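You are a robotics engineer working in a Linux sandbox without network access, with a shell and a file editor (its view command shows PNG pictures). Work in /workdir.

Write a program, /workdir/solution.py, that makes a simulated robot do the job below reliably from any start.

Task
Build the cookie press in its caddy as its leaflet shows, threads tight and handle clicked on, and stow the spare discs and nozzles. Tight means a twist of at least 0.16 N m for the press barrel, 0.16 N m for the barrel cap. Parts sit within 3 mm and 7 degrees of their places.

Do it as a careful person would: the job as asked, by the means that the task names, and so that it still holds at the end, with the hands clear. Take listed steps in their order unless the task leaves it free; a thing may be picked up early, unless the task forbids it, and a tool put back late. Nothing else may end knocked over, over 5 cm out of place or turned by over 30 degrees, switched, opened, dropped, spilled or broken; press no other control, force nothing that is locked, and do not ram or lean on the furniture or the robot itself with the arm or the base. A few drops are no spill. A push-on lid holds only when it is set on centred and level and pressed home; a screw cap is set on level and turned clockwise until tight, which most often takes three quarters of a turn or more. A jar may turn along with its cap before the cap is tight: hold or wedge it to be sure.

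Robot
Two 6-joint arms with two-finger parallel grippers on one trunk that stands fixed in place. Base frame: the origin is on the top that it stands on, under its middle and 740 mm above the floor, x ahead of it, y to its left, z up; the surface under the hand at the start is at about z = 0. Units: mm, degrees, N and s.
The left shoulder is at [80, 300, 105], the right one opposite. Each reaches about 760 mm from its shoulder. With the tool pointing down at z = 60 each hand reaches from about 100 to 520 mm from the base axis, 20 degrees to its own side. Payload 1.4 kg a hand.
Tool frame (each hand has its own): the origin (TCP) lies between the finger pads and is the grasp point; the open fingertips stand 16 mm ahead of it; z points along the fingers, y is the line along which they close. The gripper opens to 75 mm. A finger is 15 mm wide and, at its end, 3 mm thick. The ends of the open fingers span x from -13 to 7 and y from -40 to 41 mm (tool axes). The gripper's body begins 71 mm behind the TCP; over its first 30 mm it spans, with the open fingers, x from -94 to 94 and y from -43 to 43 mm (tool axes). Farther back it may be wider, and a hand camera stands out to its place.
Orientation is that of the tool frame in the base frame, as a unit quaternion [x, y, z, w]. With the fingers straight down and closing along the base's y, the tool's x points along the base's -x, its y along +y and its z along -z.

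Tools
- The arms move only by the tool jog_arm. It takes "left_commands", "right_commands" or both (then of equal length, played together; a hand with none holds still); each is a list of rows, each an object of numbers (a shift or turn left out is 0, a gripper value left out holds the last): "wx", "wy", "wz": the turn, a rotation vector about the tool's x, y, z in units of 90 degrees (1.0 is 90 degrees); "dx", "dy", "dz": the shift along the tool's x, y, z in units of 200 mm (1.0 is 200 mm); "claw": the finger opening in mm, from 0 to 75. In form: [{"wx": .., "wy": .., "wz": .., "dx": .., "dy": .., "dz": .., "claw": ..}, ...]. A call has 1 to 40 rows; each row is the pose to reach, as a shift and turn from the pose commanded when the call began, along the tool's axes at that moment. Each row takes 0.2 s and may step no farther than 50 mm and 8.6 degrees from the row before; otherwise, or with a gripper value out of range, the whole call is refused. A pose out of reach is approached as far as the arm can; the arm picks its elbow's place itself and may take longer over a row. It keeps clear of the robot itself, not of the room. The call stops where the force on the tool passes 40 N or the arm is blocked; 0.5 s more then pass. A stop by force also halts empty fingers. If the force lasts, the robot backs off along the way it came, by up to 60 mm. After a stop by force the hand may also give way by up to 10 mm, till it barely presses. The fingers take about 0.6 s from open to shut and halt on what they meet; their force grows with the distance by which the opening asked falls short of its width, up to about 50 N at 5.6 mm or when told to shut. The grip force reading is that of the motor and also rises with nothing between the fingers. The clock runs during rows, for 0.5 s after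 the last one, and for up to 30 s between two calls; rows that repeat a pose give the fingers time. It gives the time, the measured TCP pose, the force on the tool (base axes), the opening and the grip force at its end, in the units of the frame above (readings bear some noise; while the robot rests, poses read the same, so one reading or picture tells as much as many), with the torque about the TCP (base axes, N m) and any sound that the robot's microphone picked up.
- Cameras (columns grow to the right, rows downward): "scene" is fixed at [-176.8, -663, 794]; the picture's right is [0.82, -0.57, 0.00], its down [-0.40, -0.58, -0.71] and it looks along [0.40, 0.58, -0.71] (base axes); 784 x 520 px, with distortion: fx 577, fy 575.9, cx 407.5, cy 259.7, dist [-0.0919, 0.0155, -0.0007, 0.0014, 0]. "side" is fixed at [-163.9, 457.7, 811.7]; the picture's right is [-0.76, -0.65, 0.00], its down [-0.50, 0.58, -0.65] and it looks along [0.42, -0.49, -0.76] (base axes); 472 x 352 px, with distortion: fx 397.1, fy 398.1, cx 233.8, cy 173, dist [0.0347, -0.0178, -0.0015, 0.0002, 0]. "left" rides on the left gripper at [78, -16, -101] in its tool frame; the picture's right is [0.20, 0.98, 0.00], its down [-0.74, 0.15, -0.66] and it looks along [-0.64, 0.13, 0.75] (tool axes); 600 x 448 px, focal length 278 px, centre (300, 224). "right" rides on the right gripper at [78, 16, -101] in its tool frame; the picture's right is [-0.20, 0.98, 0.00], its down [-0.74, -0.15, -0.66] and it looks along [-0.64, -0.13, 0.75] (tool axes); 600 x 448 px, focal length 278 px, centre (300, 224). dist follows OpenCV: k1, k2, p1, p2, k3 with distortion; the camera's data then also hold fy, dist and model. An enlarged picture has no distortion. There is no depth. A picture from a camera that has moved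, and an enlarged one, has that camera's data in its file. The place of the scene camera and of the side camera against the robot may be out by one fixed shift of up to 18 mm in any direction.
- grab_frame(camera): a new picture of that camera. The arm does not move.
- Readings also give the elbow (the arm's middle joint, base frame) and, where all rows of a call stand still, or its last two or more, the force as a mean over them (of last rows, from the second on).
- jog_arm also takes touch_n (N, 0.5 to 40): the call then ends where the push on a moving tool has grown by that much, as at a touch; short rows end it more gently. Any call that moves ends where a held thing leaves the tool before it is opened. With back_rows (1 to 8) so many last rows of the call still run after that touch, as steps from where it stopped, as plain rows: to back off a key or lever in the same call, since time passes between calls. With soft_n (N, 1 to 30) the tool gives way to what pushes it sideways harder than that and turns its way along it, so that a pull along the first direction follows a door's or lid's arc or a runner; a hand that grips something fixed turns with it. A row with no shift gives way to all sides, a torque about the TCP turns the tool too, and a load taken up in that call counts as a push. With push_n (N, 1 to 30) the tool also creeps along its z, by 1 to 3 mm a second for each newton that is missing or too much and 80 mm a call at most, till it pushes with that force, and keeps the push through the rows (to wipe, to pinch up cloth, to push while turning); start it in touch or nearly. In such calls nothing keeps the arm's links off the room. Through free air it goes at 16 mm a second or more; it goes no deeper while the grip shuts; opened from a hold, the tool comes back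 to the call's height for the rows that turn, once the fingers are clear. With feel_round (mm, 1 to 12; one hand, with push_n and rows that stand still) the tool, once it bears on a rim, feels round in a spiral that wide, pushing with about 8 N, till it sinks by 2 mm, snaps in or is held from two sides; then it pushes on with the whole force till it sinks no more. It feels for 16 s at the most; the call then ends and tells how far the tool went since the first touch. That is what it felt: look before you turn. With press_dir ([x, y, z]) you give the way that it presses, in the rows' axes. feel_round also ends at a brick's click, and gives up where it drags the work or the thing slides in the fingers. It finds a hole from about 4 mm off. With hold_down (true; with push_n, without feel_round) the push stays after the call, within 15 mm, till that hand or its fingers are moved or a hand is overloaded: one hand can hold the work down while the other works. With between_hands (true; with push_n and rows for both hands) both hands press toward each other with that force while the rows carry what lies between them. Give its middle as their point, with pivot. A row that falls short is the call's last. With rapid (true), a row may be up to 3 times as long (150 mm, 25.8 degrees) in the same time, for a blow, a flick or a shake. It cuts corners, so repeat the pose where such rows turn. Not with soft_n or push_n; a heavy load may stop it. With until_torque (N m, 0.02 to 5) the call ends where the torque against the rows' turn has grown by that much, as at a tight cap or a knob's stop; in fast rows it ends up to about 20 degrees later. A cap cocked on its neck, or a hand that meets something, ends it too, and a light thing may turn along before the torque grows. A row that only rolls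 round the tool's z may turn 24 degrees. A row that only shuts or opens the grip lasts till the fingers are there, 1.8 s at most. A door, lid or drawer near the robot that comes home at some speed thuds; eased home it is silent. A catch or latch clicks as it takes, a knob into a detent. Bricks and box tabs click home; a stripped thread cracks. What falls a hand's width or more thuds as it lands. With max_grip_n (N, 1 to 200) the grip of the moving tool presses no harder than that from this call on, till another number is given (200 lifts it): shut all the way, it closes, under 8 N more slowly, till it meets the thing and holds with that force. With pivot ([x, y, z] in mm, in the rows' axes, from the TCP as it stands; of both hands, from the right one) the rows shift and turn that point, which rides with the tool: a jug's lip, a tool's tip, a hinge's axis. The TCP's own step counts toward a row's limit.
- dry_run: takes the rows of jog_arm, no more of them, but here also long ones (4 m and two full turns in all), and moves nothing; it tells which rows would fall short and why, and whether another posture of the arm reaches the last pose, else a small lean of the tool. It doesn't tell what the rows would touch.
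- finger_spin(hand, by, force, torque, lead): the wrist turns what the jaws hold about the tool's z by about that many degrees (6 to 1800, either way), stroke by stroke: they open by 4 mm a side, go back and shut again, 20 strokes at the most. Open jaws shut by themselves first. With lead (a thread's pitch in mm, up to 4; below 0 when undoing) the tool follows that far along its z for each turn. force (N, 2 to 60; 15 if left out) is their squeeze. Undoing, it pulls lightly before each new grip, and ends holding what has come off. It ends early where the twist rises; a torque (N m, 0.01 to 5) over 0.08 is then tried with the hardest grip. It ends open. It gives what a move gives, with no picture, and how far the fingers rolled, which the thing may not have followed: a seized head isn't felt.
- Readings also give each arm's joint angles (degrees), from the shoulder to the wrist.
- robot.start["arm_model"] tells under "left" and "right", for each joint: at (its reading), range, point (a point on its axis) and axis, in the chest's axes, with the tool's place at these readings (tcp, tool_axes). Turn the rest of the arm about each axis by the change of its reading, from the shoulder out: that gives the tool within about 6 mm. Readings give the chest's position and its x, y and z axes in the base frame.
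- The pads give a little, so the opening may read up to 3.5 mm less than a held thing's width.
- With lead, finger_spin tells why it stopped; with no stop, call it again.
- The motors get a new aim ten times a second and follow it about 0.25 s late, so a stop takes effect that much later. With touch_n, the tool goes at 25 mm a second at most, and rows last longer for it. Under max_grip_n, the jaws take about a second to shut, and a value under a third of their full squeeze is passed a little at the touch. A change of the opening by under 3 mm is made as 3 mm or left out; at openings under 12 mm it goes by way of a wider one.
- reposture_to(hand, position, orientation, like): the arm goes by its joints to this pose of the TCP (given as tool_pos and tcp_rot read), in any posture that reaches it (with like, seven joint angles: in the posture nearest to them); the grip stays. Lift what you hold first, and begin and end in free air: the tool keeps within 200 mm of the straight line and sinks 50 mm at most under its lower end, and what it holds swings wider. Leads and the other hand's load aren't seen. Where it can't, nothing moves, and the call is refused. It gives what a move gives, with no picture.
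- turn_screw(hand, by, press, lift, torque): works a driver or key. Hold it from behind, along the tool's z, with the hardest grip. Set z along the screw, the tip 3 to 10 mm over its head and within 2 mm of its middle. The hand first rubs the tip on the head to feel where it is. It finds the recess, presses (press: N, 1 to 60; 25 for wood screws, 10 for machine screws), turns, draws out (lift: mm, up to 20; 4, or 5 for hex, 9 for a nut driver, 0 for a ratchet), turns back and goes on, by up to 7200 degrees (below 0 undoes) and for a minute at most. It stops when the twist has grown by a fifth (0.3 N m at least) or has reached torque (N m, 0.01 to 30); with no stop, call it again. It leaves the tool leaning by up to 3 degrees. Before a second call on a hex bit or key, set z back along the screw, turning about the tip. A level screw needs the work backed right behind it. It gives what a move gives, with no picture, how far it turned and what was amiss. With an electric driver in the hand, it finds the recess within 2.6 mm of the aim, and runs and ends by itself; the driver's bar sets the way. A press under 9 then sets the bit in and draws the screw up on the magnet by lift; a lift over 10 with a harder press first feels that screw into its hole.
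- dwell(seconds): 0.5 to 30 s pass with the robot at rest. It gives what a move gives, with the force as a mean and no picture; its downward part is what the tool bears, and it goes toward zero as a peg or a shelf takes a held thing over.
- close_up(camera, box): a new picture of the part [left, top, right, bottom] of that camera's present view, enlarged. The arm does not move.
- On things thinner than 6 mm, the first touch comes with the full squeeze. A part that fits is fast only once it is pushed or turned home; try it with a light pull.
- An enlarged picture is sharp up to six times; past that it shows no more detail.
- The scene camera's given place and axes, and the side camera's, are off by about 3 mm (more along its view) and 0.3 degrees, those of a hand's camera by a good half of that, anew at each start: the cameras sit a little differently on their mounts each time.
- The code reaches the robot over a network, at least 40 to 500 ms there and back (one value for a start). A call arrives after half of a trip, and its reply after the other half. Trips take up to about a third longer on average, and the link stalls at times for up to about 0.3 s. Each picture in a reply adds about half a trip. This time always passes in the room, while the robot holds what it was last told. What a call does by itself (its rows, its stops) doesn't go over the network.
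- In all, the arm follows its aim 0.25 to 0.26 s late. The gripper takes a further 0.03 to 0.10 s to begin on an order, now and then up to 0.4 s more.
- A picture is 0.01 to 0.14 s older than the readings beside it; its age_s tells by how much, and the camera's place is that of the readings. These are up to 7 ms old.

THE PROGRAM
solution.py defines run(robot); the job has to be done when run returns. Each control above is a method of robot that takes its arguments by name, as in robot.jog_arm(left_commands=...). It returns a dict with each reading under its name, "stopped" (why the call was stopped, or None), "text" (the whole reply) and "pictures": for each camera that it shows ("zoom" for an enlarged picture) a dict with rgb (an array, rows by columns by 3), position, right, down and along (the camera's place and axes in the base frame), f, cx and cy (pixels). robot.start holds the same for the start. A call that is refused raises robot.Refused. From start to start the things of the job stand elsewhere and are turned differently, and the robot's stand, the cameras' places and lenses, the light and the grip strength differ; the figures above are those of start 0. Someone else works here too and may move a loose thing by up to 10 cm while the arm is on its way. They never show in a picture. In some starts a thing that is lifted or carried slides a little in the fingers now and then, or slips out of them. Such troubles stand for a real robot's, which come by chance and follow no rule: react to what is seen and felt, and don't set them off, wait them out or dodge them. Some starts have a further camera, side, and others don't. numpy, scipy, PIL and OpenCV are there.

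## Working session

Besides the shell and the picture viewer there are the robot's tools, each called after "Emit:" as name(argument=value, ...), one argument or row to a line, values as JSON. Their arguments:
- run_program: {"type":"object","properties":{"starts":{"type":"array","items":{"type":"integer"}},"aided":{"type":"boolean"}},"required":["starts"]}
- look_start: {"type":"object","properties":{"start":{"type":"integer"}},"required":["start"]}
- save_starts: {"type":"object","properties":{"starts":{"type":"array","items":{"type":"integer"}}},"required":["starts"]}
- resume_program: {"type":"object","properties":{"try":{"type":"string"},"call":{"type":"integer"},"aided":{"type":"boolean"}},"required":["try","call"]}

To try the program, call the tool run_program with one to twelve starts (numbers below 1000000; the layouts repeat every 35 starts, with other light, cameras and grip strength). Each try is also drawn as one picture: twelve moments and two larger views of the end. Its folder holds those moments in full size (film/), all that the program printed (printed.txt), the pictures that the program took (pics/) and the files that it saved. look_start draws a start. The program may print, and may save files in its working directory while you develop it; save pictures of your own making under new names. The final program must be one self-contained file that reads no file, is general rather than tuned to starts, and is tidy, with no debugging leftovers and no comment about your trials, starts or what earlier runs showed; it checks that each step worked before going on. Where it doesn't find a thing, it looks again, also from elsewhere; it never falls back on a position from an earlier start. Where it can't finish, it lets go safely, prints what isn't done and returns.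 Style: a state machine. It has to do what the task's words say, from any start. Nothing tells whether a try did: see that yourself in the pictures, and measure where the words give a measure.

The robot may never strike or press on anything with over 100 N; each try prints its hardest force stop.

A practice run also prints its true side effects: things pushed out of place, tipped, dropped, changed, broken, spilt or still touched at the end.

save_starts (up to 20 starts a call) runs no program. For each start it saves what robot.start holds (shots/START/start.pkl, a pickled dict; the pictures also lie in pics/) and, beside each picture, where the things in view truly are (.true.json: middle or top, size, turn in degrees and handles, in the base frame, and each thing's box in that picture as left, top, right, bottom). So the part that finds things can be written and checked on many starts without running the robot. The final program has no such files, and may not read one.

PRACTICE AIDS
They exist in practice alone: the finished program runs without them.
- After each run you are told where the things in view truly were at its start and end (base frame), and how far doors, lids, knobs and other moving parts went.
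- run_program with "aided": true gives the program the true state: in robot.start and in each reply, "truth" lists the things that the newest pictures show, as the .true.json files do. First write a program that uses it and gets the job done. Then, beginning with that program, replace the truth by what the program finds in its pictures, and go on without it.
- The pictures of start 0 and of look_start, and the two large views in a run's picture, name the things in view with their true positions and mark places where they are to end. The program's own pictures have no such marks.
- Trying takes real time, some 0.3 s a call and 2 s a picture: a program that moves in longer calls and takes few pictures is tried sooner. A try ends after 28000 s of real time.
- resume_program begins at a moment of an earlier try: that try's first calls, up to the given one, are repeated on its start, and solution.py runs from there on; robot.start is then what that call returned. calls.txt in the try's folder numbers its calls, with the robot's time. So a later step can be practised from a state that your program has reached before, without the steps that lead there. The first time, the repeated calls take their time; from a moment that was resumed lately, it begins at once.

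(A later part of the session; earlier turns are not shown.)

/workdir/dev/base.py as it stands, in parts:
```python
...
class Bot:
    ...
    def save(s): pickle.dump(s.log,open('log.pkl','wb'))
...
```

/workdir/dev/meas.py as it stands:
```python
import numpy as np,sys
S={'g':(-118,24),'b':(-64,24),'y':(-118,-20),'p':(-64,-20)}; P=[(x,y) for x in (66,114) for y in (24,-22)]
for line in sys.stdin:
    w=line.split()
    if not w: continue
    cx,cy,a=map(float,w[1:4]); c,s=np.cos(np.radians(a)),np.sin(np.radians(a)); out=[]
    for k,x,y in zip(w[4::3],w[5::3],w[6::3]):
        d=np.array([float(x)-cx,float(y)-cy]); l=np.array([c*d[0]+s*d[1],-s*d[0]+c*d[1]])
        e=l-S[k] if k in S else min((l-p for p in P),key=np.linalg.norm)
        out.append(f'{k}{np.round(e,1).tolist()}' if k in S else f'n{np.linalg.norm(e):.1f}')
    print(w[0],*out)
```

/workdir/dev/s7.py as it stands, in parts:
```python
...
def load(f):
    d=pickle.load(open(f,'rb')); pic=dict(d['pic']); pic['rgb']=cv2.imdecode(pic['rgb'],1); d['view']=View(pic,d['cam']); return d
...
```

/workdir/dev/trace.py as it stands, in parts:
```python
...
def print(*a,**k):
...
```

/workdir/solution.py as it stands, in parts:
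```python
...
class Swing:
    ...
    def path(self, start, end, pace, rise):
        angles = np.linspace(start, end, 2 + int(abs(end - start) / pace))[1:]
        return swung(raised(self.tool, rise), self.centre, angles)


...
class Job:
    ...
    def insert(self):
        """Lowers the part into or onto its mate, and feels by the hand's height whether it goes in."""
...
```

View /workdir/dev/ends054.png

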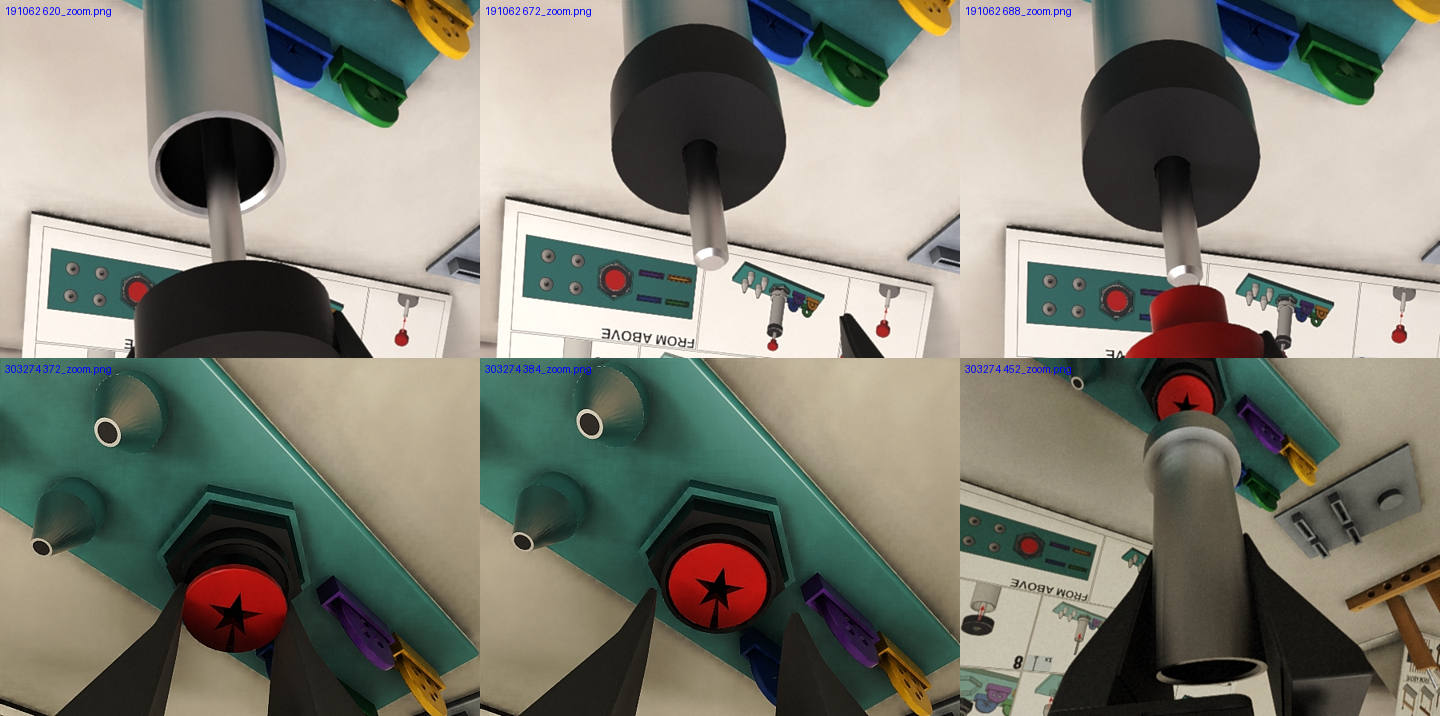

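Emit:
run_program(
  starts=[75390,381291,938143,672915,684222,812324,388230,202708],
)

```text
start 75390: the program ran to its end; ended at 1400 s after 627 calls; force stops 0; side effects: none; picture: runs/055_start75390/film.png
truly, at the start (base frame, mm): cookie press caddy middle [308.0, -163.0, 14.0], turned -109.0 degrees; six-sided foot ring middle [147.0, -150.0, 14.0], turned 30.0 degrees; red pattern disc middle [348.0, 79.0, 18.0], turned -73.0 degrees; green pattern disc middle [448.0, 77.0, 26.0], turned -73.0 degrees; blue pattern disc middle [387.0, 121.0, 26.0], turned -73.0 degrees; yellow pattern disc middle [405.0, 63.0, 26.0], turned -73.0 degrees; purple pattern disc middle [430.0, 134.0, 26.0], turned -73.0 degrees; plunger middle [250.0, -516.0, 80.0], turned -49.0 degrees; icing nozzle middle [172.0, 332.0, 20.0], turned 110.0 degrees; icing nozzle middle [151.0, 86.0, 20.0], turned 4.0 degrees; icing nozzle middle [125.0, 173.0, 20.0], turned 139.0 degrees; icing nozzle middle [482.0, 266.0, 20.0], turned 84.0 degrees; press barrel middle [211.0, -401.0, 25.0], turned -179.0 degrees; barrel cap middle [427.0, -373.0, 9.0], turned -73.0 degrees; plunger handle middle [438.0, -264.0, 14.0], turned 179.0 degrees; drilled rail middle [350.0, 390.0, 12.0], turned 0.0 degrees
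truly, at the end (base frame, mm): cookie press caddy middle [308.0, -163.0, 14.0], turned -109.0 degrees; six-sided foot ring middle [308.0, -163.0, 28.0], turned 70.0 degrees; red pattern disc middle [309.0, -163.0, 41.0], turned 153.0 degrees; green pattern disc middle [370.0, -58.0, 34.0], turned -109.0 degrees; blue pattern disc middle [352.0, -111.0, 34.0], turned -109.0 degrees; yellow pattern disc middle [327.0, -47.0, 34.0], turned -109.0 degrees; purple pattern disc middle [310.0, -94.0, 34.0], turned -109.0 degrees; plunger middle [309.0, -163.0, 123.0], turned 26.0 degrees; icing nozzle middle [250.0, -263.0, 34.0], turned 13.0 degrees; icing nozzle middle [309.0, -234.0, 34.0], turned -65.0 degrees; icing nozzle middle [266.0, -218.0, 34.0], turned 37.0 degrees; icing nozzle middle [293.0, -279.0, 34.0], turned 12.0 degrees; press barrel middle [308.0, -163.0, 95.0], turned 170.0 degrees; barrel cap middle [308.0, -163.0, 155.0], turned -36.0 degrees; plunger handle middle [309.0, -163.0, 205.0], turned 176.0 degrees; square post middle [370.0, 470.0, 93.0], turned -90.0 degrees
Setback: the left arm was stopped
The press is built and the spare parts are stowed.

start 381291: the program ran to its end; ended at 1154 s after 626 calls; force stops 0; side effects: none; picture: runs/055_start381291/film.png
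truly, at the start (base frame, mm): cookie press caddy middle [283.0, -197.0, 14.0], turned -89.0 degrees; six-sided foot ring middle [348.0, -412.0, 14.0], turned -57.0 degrees; red pattern disc middle [325.0, 65.0, 18.0], turned -100.0 degrees; green pattern disc middle [413.0, 18.0, 26.0], turned -100.0 degrees; blue pattern disc middle [379.0, 85.0, 26.0], turned -100.0 degrees; yellow pattern disc middle [369.0, 25.0, 26.0], turned -100.0 degrees; purple pattern disc middle [424.0, 77.0, 26.0], turned -100.0 degrees; plunger middle [332.0, -618.0, 80.0], turned -138.0 degrees; icing nozzle middle [111.0, -139.0, 20.0], turned 158.0 degrees; icing nozzle middle [385.0, 193.0, 20.0], turned 92.0 degrees; icing nozzle middle [220.0, 58.0, 20.0], turned 77.0 degrees; icing nozzle middle [183.0, -290.0, 20.0], turned 129.0 degrees; press barrel middle [417.0, -209.0, 25.0], turned 6.0 degrees; barrel cap middle [143.0, -381.0, 9.0], turned -32.0 degrees; plunger handle middle [207.0, -591.0, 14.0], turned -153.0 degrees; square post middle [370.0, 370.0, 93.0], turned -90.0 degrees
truly, at the end (base frame, mm): cookie press caddy middle [283.0, -197.0, 14.0], turned -89.0 degrees; six-sided foot ring middle [283.0, -197.0, 28.0], turned -30.0 degrees; red pattern disc middle [283.0, -197.0, 41.0], turned -52.0 degrees; green pattern disc middle [305.0, -78.0, 34.0], turned -90.0 degrees; blue pattern disc middle [307.0, -134.0, 34.0], turned -89.0 degrees; yellow pattern disc middle [261.0, -78.0, 34.0], turned -89.0 degrees; purple pattern disc middle [262.0, -132.0, 34.0], turned -89.0 degrees; plunger middle [282.0, -197.0, 123.0], turned -59.0 degrees; icing nozzle middle [263.0, -263.0, 34.0], turned 127.0 degrees; icing nozzle middle [263.0, -311.0, 34.0],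 turned -64.0 degrees; icing nozzle middle [309.0, -311.0, 34.0], turned 21.0 degrees; icing nozzle middle [308.0, -262.0, 34.0], turned -175.0 degrees; press barrel middle [283.0, -197.0, 95.0], turned -157.0 degrees; barrel cap middle [283.0, -197.0, 155.0], turned -31.0 degrees; plunger handle middle [282.0, -197.0, 205.0], turned -62.0 degrees; square post middle [370.0, 370.0, 93.0], turned -90.0 degrees
Setback: there is no way to take the nozzle part to its place
The press is built and the spare parts are stowed.

start 938143: the program ran to its end; ended at 1212 s after 628 calls; force stops 0; side effects: none; picture: runs/055_start938143/film.png
truly, at the start (base frame, mm): cookie press caddy middle [291.0, -5.0, 14.0], turned -90.0 degrees; six-sided foot ring middle [239.0, -229.0, 14.0], turned 105.0 degrees; red pattern disc middle [316.0, 228.0, 18.0], turned -87.0 degrees; green pattern disc middle [413.0, 201.0, 26.0], turned -87.0 degrees; blue pattern disc middle [364.0, 259.0, 26.0], turned -87.0 degrees; yellow pattern disc middle [368.0, 199.0, 26.0], turned -87.0 degrees; purple pattern disc middle [409.0, 261.0, 26.0], turned -87.0 degrees; plunger middle [442.0, -271.0, 80.0], turned 145.0 degrees; icing nozzle middle [366.0, 325.0, 20.0], turned -14.0 degrees; icing nozzle middle [114.0, 94.0, 20.0], turned 97.0 degrees; icing nozzle middle [187.0, 64.0, 20.0], turned 130.0 degrees; icing nozzle middle [408.0, 380.0, 20.0], turned 161.0 degrees; press barrel middle [404.0, 42.0, 25.0], turned -92.0 degrees; barrel cap middle [117.0, -100.0, 9.0], turned 146.0 degrees; plunger handle middle [199.0, -346.0, 14.0], turned -18.0 degrees; disc drainer middle [361.0, 230.0, 10.0], turned -87.0 degrees
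truly, at the end (base frame, mm): cookie press caddy middle [291.0, -5.0, 14.0], turned -90.0 degrees; six-sided foot ring middle [291.0, -5.0, 28.0], turned 150.0 degrees; red pattern disc middle [291.0, -6.0, 41.0], turned -125.0 degrees; green pattern disc middle [315.0, 114.0, 34.0], turned 90.0 degrees; blue pattern disc middle [315.0, 60.0, 34.0], turned 90.0 degrees; yellow pattern disc middle [270.0, 112.0, 34.0], turned -89.0 degrees; purple pattern disc middle [270.0, 57.0, 34.0], turned -89.0 degrees; plunger middle [290.0, -6.0, 123.0], turned -167.0 degrees; icing nozzle middle [316.0, -119.0, 34.0], turned -117.0 degrees; icing nozzle middle [269.0, -71.0, 34.0], turned 81.0 degrees; icing nozzle middle [316.0, -71.0, 34.0], turned 98.0 degrees; icing nozzle middle [270.0, -120.0, 34.0], turned 84.0 degrees; press barrel middle [291.0, -5.0, 95.0], turned -90.0 degrees; barrel cap middle [291.0, -5.0, 155.0], turned -173.0 degrees; plunger handle middle [291.0, -6.0, 205.0], turned 135.0 degrees; disc drainer middle [362.0, 230.0, 10.0], turned -87.0 degrees
Setback: the red part is not in its place
Setback: the red part is not in its place
The press is built and the spare parts are stowed.

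start 672915: the program ran to its end; ended at 1124 s after 600 calls; force stops 0; side effects: none; picture: runs/055_start672915/film.png
truly, at the start (base frame, mm): cookie press caddy middle [250.0, 1.0, 14.0], turned -129.0 degrees; six-sided foot ring middle [350.0, -292.0, 14.0], turned 97.0 degrees; red pattern disc middle [371.0, 281.0, 18.0], turned -97.0 degrees; green pattern disc middle [461.0, 238.0, 26.0], turned -97.0 degrees; blue pattern disc middle [424.0, 303.0, 26.0], turned -97.0 degrees; yellow pattern disc middle [417.0, 244.0, 26.0], turned -97.0 degrees; purple pattern disc middle [468.0, 298.0, 26.0], turned -97.0 degrees; plunger middle [419.0, -120.0, 80.0], turned -90.0 degrees; icing nozzle middle [162.0, 231.0, 20.0], turned -131.0 degrees; icing nozzle middle [480.0, 6.0, 20.0], turned 170.0 degrees; icing nozzle middle [304.0, 195.0, 20.0], turned -170.0 degrees; icing nozzle middle [436.0, 167.0, 20.0], turned -102.0 degrees; press barrel middle [226.0, -371.0, 25.0], turned -93.0 degrees; barrel cap middle [255.0, -236.0, 9.0], turned -24.0 degrees; plunger handle middle [484.0, -288.0, 14.0], turned 93.0 degrees; disc drainer middle [415.0, 276.0, 10.0], turned -97.0 degrees
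truly, at the end (base frame, mm): cookie press caddy middle [250.0, 1.0, 14.0], turned -129.0 degrees; six-sided foot ring middle [250.0, 0.0, 28.0], turned 171.0 degrees; red pattern disc middle [250.0, 0.0, 41.0], turned -145.0 degrees; green pattern disc middle [341.0, 76.0, 34.0], turned -128.0 degrees; blue pattern disc middle [308.0, 35.0, 34.0], turned -129.0 degrees; yellow pattern disc middle [307.0, 104.0, 34.0], turned -129.0 degrees; purple pattern disc middle [273.0, 63.0, 34.0], turned -129.0 degrees; plunger middle [250.0, 0.0, 123.0], turned -63.0 degrees; icing nozzle middle [197.0, -103.0, 34.0], turned -111.0 degrees; icing nozzle middle [227.0, -66.0, 34.0], turned 117.0 degrees; icing nozzle middle [191.0, -37.0, 34.0], turned 150.0 degrees; icing nozzle middle [161.0, -75.0, 34.0], turned -94.0 degrees; press barrel middle [250.0, 0.0, 95.0], turned -108.0 degrees; barrel cap middle [250.0, 0.0, 155.0], turned 48.0 degrees; plunger handle middle [250.0, 0.0, 205.0], turned 152.0 degrees; disc drainer middle [417.0, 275.0, 10.0], turned -97.0 degrees
The press is built and the spare parts are stowed.

start 684222: the program ran to its end; ended at 1369 s after 691 calls; force stops 0; side effects: none; picture: runs/055_start684222/film.png
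truly, at the start (base frame, mm): cookie press caddy middle [267.0, -21.0, 14.0], turned 31.0 degrees; six-sided foot ring middle [293.0, -375.0, 14.0], turned -75.0 degrees; red pattern disc middle [223.0, 208.0, 18.0], turned -86.0 degrees; green pattern disc middle [320.0, 184.0, 26.0], turned -86.0 degrees; blue pattern disc middle [270.0, 240.0, 26.0], turned -86.0 degrees; yellow pattern disc middle [275.0, 181.0, 26.0], turned -86.0 degrees; purple pattern disc middle [315.0, 244.0, 26.0], turned -86.0 degrees; plunger middle [173.0, -188.0, 80.0], turned 54.0 degrees; icing nozzle middle [-14.0, 204.0, 20.0], turned 95.0 degrees; icing nozzle middle [412.0, 315.0, 20.0], turned 102.0 degrees; icing nozzle middle [392.0, 193.0, 20.0], turned -92.0 degrees; icing nozzle middle [130.0, 366.0, 20.0], turned -156.0 degrees; press barrel middle [447.0, -436.0, 25.0], turned 2.0 degrees; barrel cap middle [187.0, -371.0, 9.0], turned -25.0 degrees; plunger handle middle [343.0, -272.0, 14.0], turned 71.0 degrees; disc drainer middle [268.0, 212.0, 10.0], turned -86.0 degrees
truly, at the end (base frame, mm): cookie press caddy middle [267.0, -21.0, 14.0], turned 31.0 degrees; six-sided foot ring middle [267.0, -21.0, 28.0], turned -30.0 degrees; red pattern disc middle [267.0, -22.0, 41.0], turned -118.0 degrees; green pattern disc middle [153.0, -62.0, 34.0], turned 32.0 degrees; blue pattern disc middle [200.0, -34.0, 34.0], turned -149.0 degrees; yellow pattern disc middle [176.0, -100.0, 34.0], turned 32.0 degrees; purple pattern disc middle [222.0, -72.0, 34.0], turned -149.0 degrees; plunger middle [266.0, -22.0, 123.0], turned 70.0 degrees; icing nozzle middle [353.0, 57.0, 34.0], turned -2.0 degrees; icing nozzle middle [335.0, -7.0, 34.0], turned 110.0 degrees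; icing nozzle middle [312.0, 33.0, 34.0], turned -161.0 degrees; icing nozzle middle [376.0, 18.0, 34.0], turned 73.0 degrees; press barrel middle [267.0, -21.0, 95.0], turned 174.0 degrees; barrel cap middle [267.0, -21.0, 155.0], turned -32.0 degrees; plunger handle middle [266.0, -22.0, 205.0], turned 121.0 degrees; disc drainer middle [268.0, 212.0, 10.0], turned -86.0 degrees
Setback: the nozzle part is not where it was
Setback: there is no way to take the nozzle part to its place
Setback: there is no way to take the nozzle part to its place
Setback: the left arm was stopped
Setback: there is no way to take the nozzle part to its place
Setback: the left arm was stopped
Setback: the left arm was stopped
Setback: the red part is not in its place
The press is built and the spare parts are stowed.

start 812324: the program ran to its end; ended at 1351 s after 688 calls; force stops 0; side effects: none; picture: runs/055_start812324/film.png
truly, at the start (base frame, mm): cookie press caddy middle [290.0, -122.0, 14.0], turned -91.0 degrees; six-sided foot ring middle [172.0, 4.0, 14.0], turned -126.0 degrees; red pattern disc middle [286.0, 136.0, 18.0], turned -92.0 degrees; green pattern disc middle [380.0, 101.0, 26.0], turned -92.0 degrees; blue pattern disc middle [336.0, 163.0, 26.0], turned -92.0 degrees; yellow pattern disc middle [335.0, 103.0, 26.0], turned -92.0 degrees; purple pattern disc middle [381.0, 161.0, 26.0], turned -92.0 degrees; plunger middle [438.0, -168.0, 80.0], turned 30.0 degrees; icing nozzle middle [441.0, 68.0, 20.0], turned -112.0 degrees; icing nozzle middle [192.0, 112.0, 20.0], turned -127.0 degrees; icing nozzle middle [184.0, 197.0, 20.0], turned -30.0 degrees; icing nozzle middle [93.0, 86.0, 20.0], turned 69.0 degrees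; press barrel middle [426.0, -68.0, 25.0], turned 177.0 degrees; barrel cap middle [177.0, -190.0, 9.0], turned -72.0 degrees; plunger handle middle [362.0, -526.0, 14.0], turned -122.0 degrees; drilled rail middle [350.0, 390.0, 12.0], turned 0.0 degrees
truly, at the end (base frame, mm): cookie press caddy middle [290.0, -122.0, 14.0], turned -91.0 degrees; six-sided foot ring middle [290.0, -123.0, 28.0], turned 149.0 degrees; red pattern disc middle [289.0, -122.0, 41.0], turned -6.0 degrees; green pattern disc middle [316.0, -3.0, 34.0], turned 90.0 degrees; blue pattern disc middle [315.0, -58.0, 34.0], turned 90.0 degrees; yellow pattern disc middle [271.0, -4.0, 34.0], turned -89.0 degrees; purple pattern disc middle [271.0, -58.0, 34.0], turned 90.0 degrees; plunger middle [289.0, -123.0, 123.0], turned 51.0 degrees; icing nozzle middle [313.0, -189.0, 34.0], turned -144.0 degrees; icing nozzle middle [267.0, -189.0, 34.0], turned -126.0 degrees; icing nozzle middle [267.0, -236.0, 34.0], turned -99.0 degrees; icing nozzle middle [313.0, -237.0, 34.0], turned 2.0 degrees; press barrel middle [290.0, -123.0, 95.0], turned -165.0 degrees; barrel cap middle [290.0, -123.0, 155.0], turned -158.0 degrees; plunger handle middle [289.0, -123.0, 205.0], turned 0.0 degrees; square post middle [370.0, 470.0, 93.0], turned -90.0 degrees
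Setback: the yellow part is not in its place
Setback: the yellow part did not go in
Setback: the right arm was stopped
The press is built and the spare parts are stowed.

start 388230: the program ran to its end; ended at 1316 s after 635 calls; force stops 0; side effects: none; picture: runs/055_start388230/film.png
truly, at the start (base frame, mm): cookie press caddy middle [154.0, -16.0, 14.0], turned -91.0 degrees; six-sided foot ring middle [375.0, -161.0, 14.0], turned -122.0 degrees; red pattern disc middle [281.0, 214.0, 18.0], turned -96.0 degrees; green pattern disc middle [372.0, 172.0, 26.0], turned -96.0 degrees; blue pattern disc middle [334.0, 237.0, 26.0], turned -96.0 degrees; yellow pattern disc middle [327.0, 177.0, 26.0], turned -96.0 degrees; purple pattern disc middle [378.0, 232.0, 26.0], turned -96.0 degrees; plunger middle [148.0, -213.0, 80.0], turned 78.0 degrees; icing nozzle middle [254.0, 343.0, 20.0], turned -15.0 degrees; icing nozzle middle [401.0, -21.0, 20.0], turned 30.0 degrees; icing nozzle middle [185.0, 318.0, 20.0], turned 50.0 degrees; press barrel middle [198.0, -347.0, 25.0], turned -42.0 degrees; barrel cap middle [318.0, -46.0, 9.0], turned -65.0 degrees; plunger handle middle [323.0, -244.0, 14.0], turned 166.0 degrees; disc drainer middle [326.0, 209.0, 10.0], turned -96.0 degrees; drilled rail middle [300.0, 490.0, 12.0], turned 0.0 degrees
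truly, at the end (base frame, mm): cookie press caddy middle [154.0, -16.0, 14.0], turned -91.0 degrees; six-sided foot ring middle [153.0, -15.0, 28.0], turned -92.0 degrees; red pattern disc middle [154.0, -15.0, 41.0], turned -157.0 degrees; green pattern disc middle [181.0, 104.0, 34.0], turned 90.0 degrees; blue pattern disc middle [178.0, 47.0, 34.0], turned -91.0 degrees; yellow pattern disc middle [135.0, 104.0, 34.0], turned -91.0 degrees; purple pattern disc middle [135.0, 50.0, 34.0], turned 89.0 degrees; plunger middle [153.0, -15.0, 123.0], turned 96.0 degrees; icing nozzle middle [175.0, -130.0, 34.0], turned -5.0 degrees; icing nozzle middle [129.0, -129.0, 34.0], turned -48.0 degrees; icing nozzle middle [130.0, -81.0, 34.0], turned -90.0 degrees; press barrel middle [153.0, -15.0, 95.0], turned -95.0 degrees; barrel cap middle [153.0, -15.0, 155.0], turned -84.0 degrees; plunger handle middle [153.0, -15.0, 205.0], turned -135.0 degrees; disc drainer middle [326.0, 209.0, 10.0], turned -96.0 degrees; drilled rail middle [300.0, 490.0, 12.0], turned 0.0 degrees
Setback: there is no way to take the nozzle part to its place
The press is built and the spare parts are stowed.

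start 202708: the program ran to its end; ended at 1349 s after 689 calls; force stops 0; side effects: none; picture: runs/055_start202708/film.png
truly, at the start (base frame, mm): cookie press caddy middle [291.0, -208.0, 14.0], turned -88.0 degrees; six-sided foot ring middle [156.0, -294.0, 14.0], turned 162.0 degrees; red pattern disc middle [348.0, 42.0, 18.0], turned -66.0 degrees; green pattern disc middle [448.0, 52.0, 26.0], turned -66.0 degrees; blue pattern disc middle [382.0, 88.0, 26.0], turned -66.0 degrees; yellow pattern disc middle [407.0, 33.0, 26.0], turned -66.0 degrees; purple pattern disc middle [423.0, 106.0, 26.0], turned -66.0 degrees; plunger middle [310.0, -442.0, 80.0], turned -172.0 degrees; icing nozzle middle [392.0, 194.0, 20.0], turned 172.0 degrees; icing nozzle middle [228.0, 224.0, 20.0], turned 155.0 degrees; icing nozzle middle [207.0, -172.0, 20.0], turned 173.0 degrees; icing nozzle middle [398.0, -198.0, 20.0], turned -7.0 degrees; press barrel middle [436.0, -350.0, 25.0], turned -7.0 degrees; barrel cap middle [371.0, -534.0, 9.0], turned 105.0 degrees; plunger handle middle [110.0, -464.0, 14.0], turned -154.0 degrees; square post middle [370.0, 370.0, 93.0], turned -90.0 degrees
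truly, at the end (base frame, mm): cookie press caddy middle [291.0, -208.0, 14.0], turned -88.0 degrees; six-sided foot ring middle [291.0, -208.0, 28.0], turned -149.0 degrees; red pattern disc middle [290.0, -209.0, 41.0], turned -29.0 degrees; green pattern disc middle [310.0, -91.0, 34.0], turned -88.0 degrees; blue pattern disc middle [312.0, -145.0, 34.0], turned -87.0 degrees; yellow pattern disc middle [267.0, -93.0, 34.0], turned 92.0 degrees; purple pattern disc middle [269.0, -146.0, 34.0], turned 92.0 degrees; plunger middle [290.0, -209.0, 123.0], turned -116.0 degrees; icing nozzle middle [319.0, -322.0, 34.0], turned -153.0 degrees; icing nozzle middle [273.0, -323.0, 34.0], turned 120.0 degrees; icing nozzle middle [271.0, -275.0, 34.0], turned 152.0 degrees; icing nozzle middle [317.0, -273.0, 34.0], turned -19.0 degrees; press barrel middle [291.0, -208.0, 95.0], turned 152.0 degrees; barrel cap middle [291.0, -208.0, 155.0], turned 156.0 degrees; plunger handle middle [290.0, -209.0, 205.0], turned -19.0 degrees; square post middle [370.0, 370.0, 93.0], turned -90.0 degrees
Setback: the blue part did not go in
Setback: there is no way to take the nozzle part to its place
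Setback: there is no way to take the nozzle part to its place
Setback: there is no way to take the nozzle part to its place
Setback: there is no way to take the nozzle part to its place
The press is built and the spare parts are stowed.
```

```bash
cd /workdir; python dev/meas.py <<E
75390 308 -163 -109 g 370 -58 b 352 -111 y 327 -47 p 310 -94 n 250 -263 n 309 -234 n 266 -218 n 293 -279
381291 283 -197 -89 g 305 -78 b 307 -134 y 261 -78 p 262 -132 n 263 -263 n 263 -311 n 309 -311 n 308 -262
938143 291 -5 -90 g 315 114 b 315 60 y 270 112 p 270 57 n 316 -119 n 269 -71 n 316 -71 n 270 -120
672915 250 1 -129 g 341 76 b 308 35 y 307 104 p 273 63 n 197 -103 n 227 -66 n 191 -37 n 161 -75
684222 267 -21 31 g 153 -62 b 200 -34 y 176 -100 p 222 -72 n 353 57 n 335 -7 n 312 33 n 376 18
812324 290 -122 -91 g 316 -3 b 315 -58 y 271 -4 p 271 -58 n 313 -189 n 267 -189 n 267 -236 n 313 -237
388230 154 -16 -91 g 181 104 b 178 47 y 135 104 p 135 50 n 175 -130 n 129 -129 n 130 -81
202708 291 -208 -88 g 310 -91 b 312 -145 y 267 -93 p 269 -146 n 319 -322 n 273 -323 n 271 -275 n 317 -273
E
python - <<'E'
import sys; sys.path.insert(0,'/workdir')
from PIL import Image, ImageDraw
import glob, json, numpy as np
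P=np.array([[176,-82,34],[130,-81,34],[175,-130,34],[129,-129,34.]])
good=[]
for f in sorted(glob.glob('/workdir/runs/055_start388230/pics/*_zoom.json')):
    p=json.load(open(f)); d=P-p['position']; z=d@p['along']
    u=p['cx']+p['f']*(d@p['right'])/z; v=p['cy']+p['f']*(d@p['down'])/z
    if (z>0).all() and ((u>20)&(u<580)&(v>20)&(v<430)).sum()>=3: good.append(f[:-5]+'.png')
print([g[-12:-9] for g in good])
M=Image.new('RGB',(1440,716))
for i,f in enumerate(good[-6:]):
    im=Image.open(f).convert('RGB').resize((480,358)); ImageDraw.Draw(im).text((5,5),f[-12:],fill=(0,0,255)); M.paste(im,(480*(i%3),358*(i//3)))
M.save('/workdir/dev/ends055.png')
E
md5sum solution.py; grep -n -E "open\(|pickle|truth|imwrite|\.save\(|^import|^from|print\(" solution.py; grep -n "#" solution.py | grep -v -- "-----"; grep -c . runs/055_start684222/printed.txt; grep -h -i "force" runs/05[45]_*/printed.txt | head
```

```text
75390 g[-1.5, 0.4] b[0.5, 0.7] y[2.1, 0.2] p[-1.9, -0.6] n0.6 n0.8 n0.4 n0.7
381291 g[-0.6, 0.1] b[1.4, 1.1] y[-1.4, 0.1] p[-1.4, 0.1] n0.9 n0.4 n0.4 n0.6
938143 g[-1.0, 0.0] b[-1.0, 0.0] y[1.0, -1.0] p[2.0, -1.0] n1.0 n0.0 n1.0 n1.4
672915 g[2.4, -0.5] b[1.1, -0.3] y[2.1, -0.5] p[1.3, -1.1] n0.3 n0.6 n0.7 n1.3
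684222 g[-0.8, -0.4] b[-0.1, -0.6] y[-0.7, -0.8] p[-0.8, -0.5] n1.4 n1.1 n1.0 n0.9
812324 g[-1.4, -0.1] b[-0.4, -0.1] y[0.3, -1.1] p[0.3, -0.1] n0.6 n1.4 n1.1 n1.2
388230 g[-2.5, 0.9] b[0.6, -1.1] y[-1.7, -1.1] p[-1.7, -0.1] n1.1 n1.2 n1.0
202708 g[1.7, -0.9] b[1.8, -0.8] y[2.2, 0.0] p[1.3, 0.2] n0.9 n0.3 n0.4 n0.3
['009', '011', '021', '025', '028', '031', '034', '036', '040', '043', '045', '048', '051', '260', '266', '275', '286', '291', '299', '312', '319', '329', '359', '365', '376', '582', '597', '602', '654']
8bf753e2342cb85bad9ec4f512e60336  solution.py
7:from collections import namedtuple
9:import cv2
10:import numpy as np
11:from scipy import ndimage
12:from scipy.sparse.csgraph import dijkstra
13:from scipy.spatial import ConvexHull
14:from scipy.spatial.transform import Rotation
1748:                print(f'Setback: {trouble}')
1759:                print(f'Setback: {trouble}')
2242:            print(f'The {thing.name} part went in by feel and lies nowhere else, but is hard to see.')
2297:        print('Not done: ' + ', '.join(undone) if undone else 'The press is built and the spare parts are stowed.')
637:SURELY_FREE = 14.0  # closer to the robot itself than this, a hand may be held back
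641:BENT_ELBOW = 42.0  # straighter than this, the arm can hardly correct its reach
647:# What the readings don't know: joint offsets, joint give under weight (degrees per N m),
648:# and a twist each at the arm's foot and at its tool.
1009:        self.seer = None  # the arm whose own camera has just placed it
1127:        self.daring = 0.0  # how much of the margins is given up, when no other way is found
1669:        self.out_of_sight = mouth > 100  # too long for the camera of the hand that holds it
1761:    # ---- getting to know the table
1827:    # ---- taking a part
1974:    # ---- bringing it to its place
2250:    # ---- trouble and the end
9
```

View /workdir/dev/ends055.png

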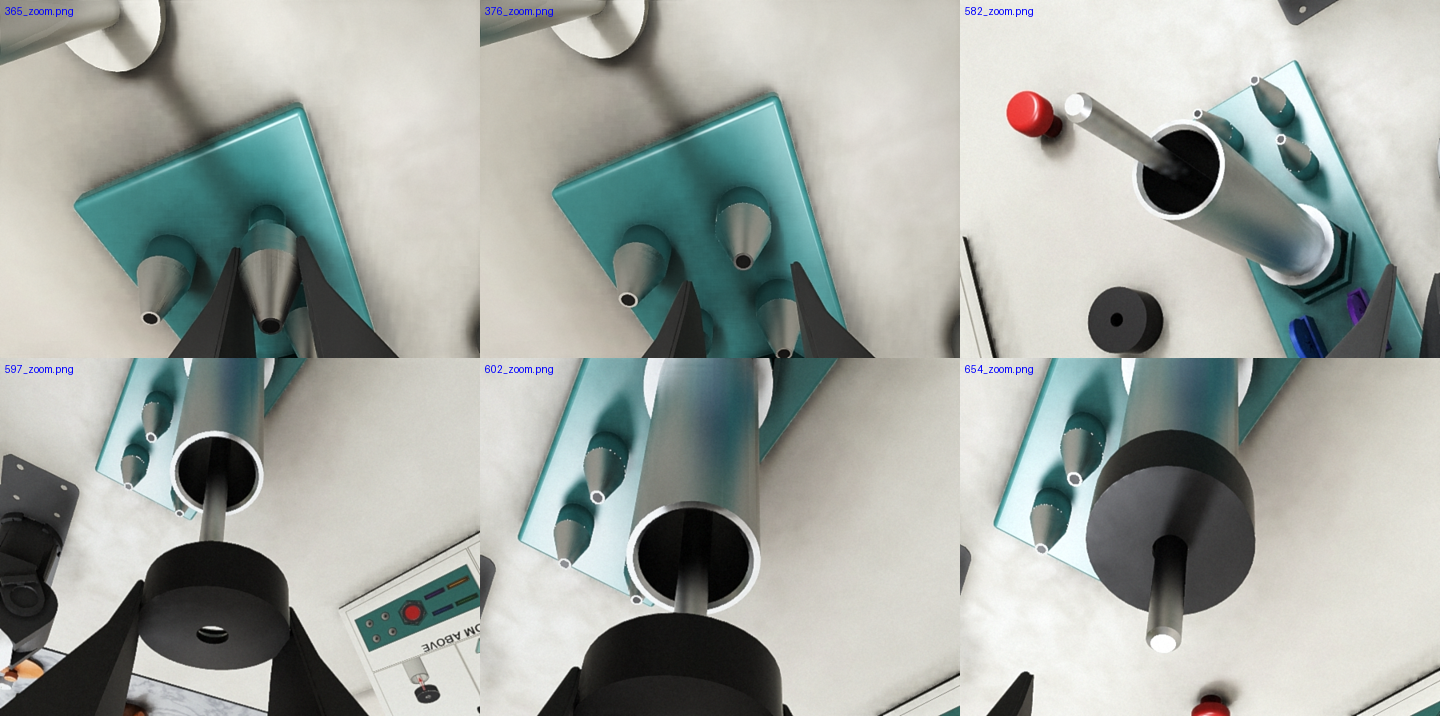

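```bash
cd /workdir; ls runs/055_start388230/film; python - <<'E'
from PIL import Image, ImageDraw
import glob
D='/workdir/runs/055_start388230/'
fs=[D+f'pics/{n}_zoom.png' for n in ('275','299','329')]+sorted(glob.glob(D+'film/*'))[-5:-2]
M=Image.new('RGB',(1680,836))
for i,f in enumerate(fs):
    im=Image.open(f).convert('RGB').resize((560,418)); ImageDraw.Draw(im).text((5,5),f[-14:],fill=(0,0,255)); M.paste(im,(560*(i%3),418*(i//3)))
M.save('/workdir/dev/ends055.png')
E
```

```text
00_0s.png
01_42s.png
02_92s.png
03_150s.png
04_222s.png
05_323s.png
06_411s.png
07_564s.png
08_778s.png
09_966s.png
10_1129s.png
11_1316s.png
```

View /workdir/dev/ends055.png

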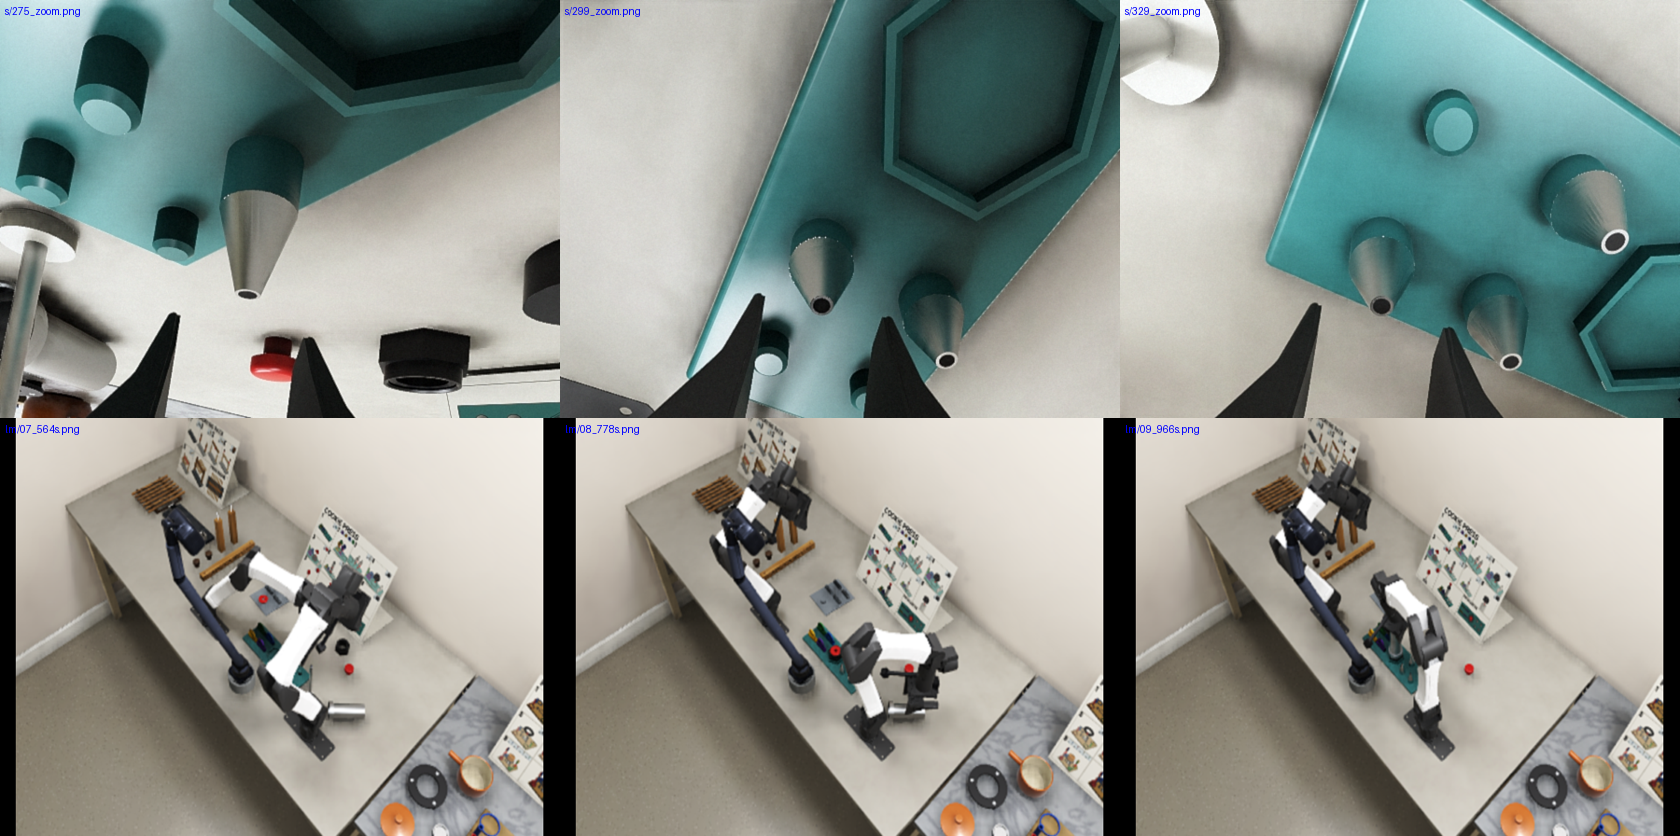

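View /workdir/runs/055_start388230/film.png

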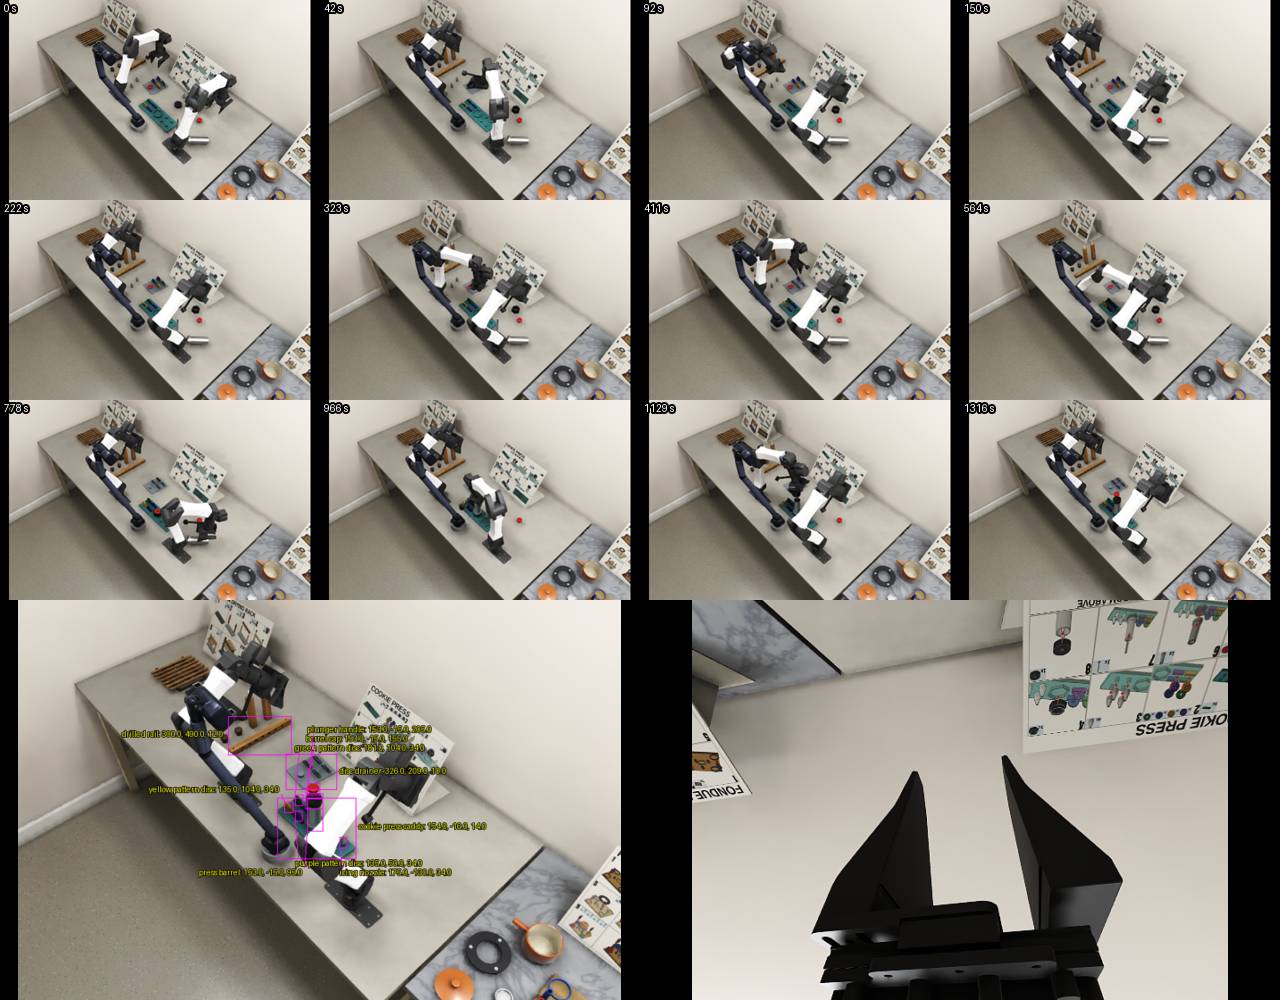

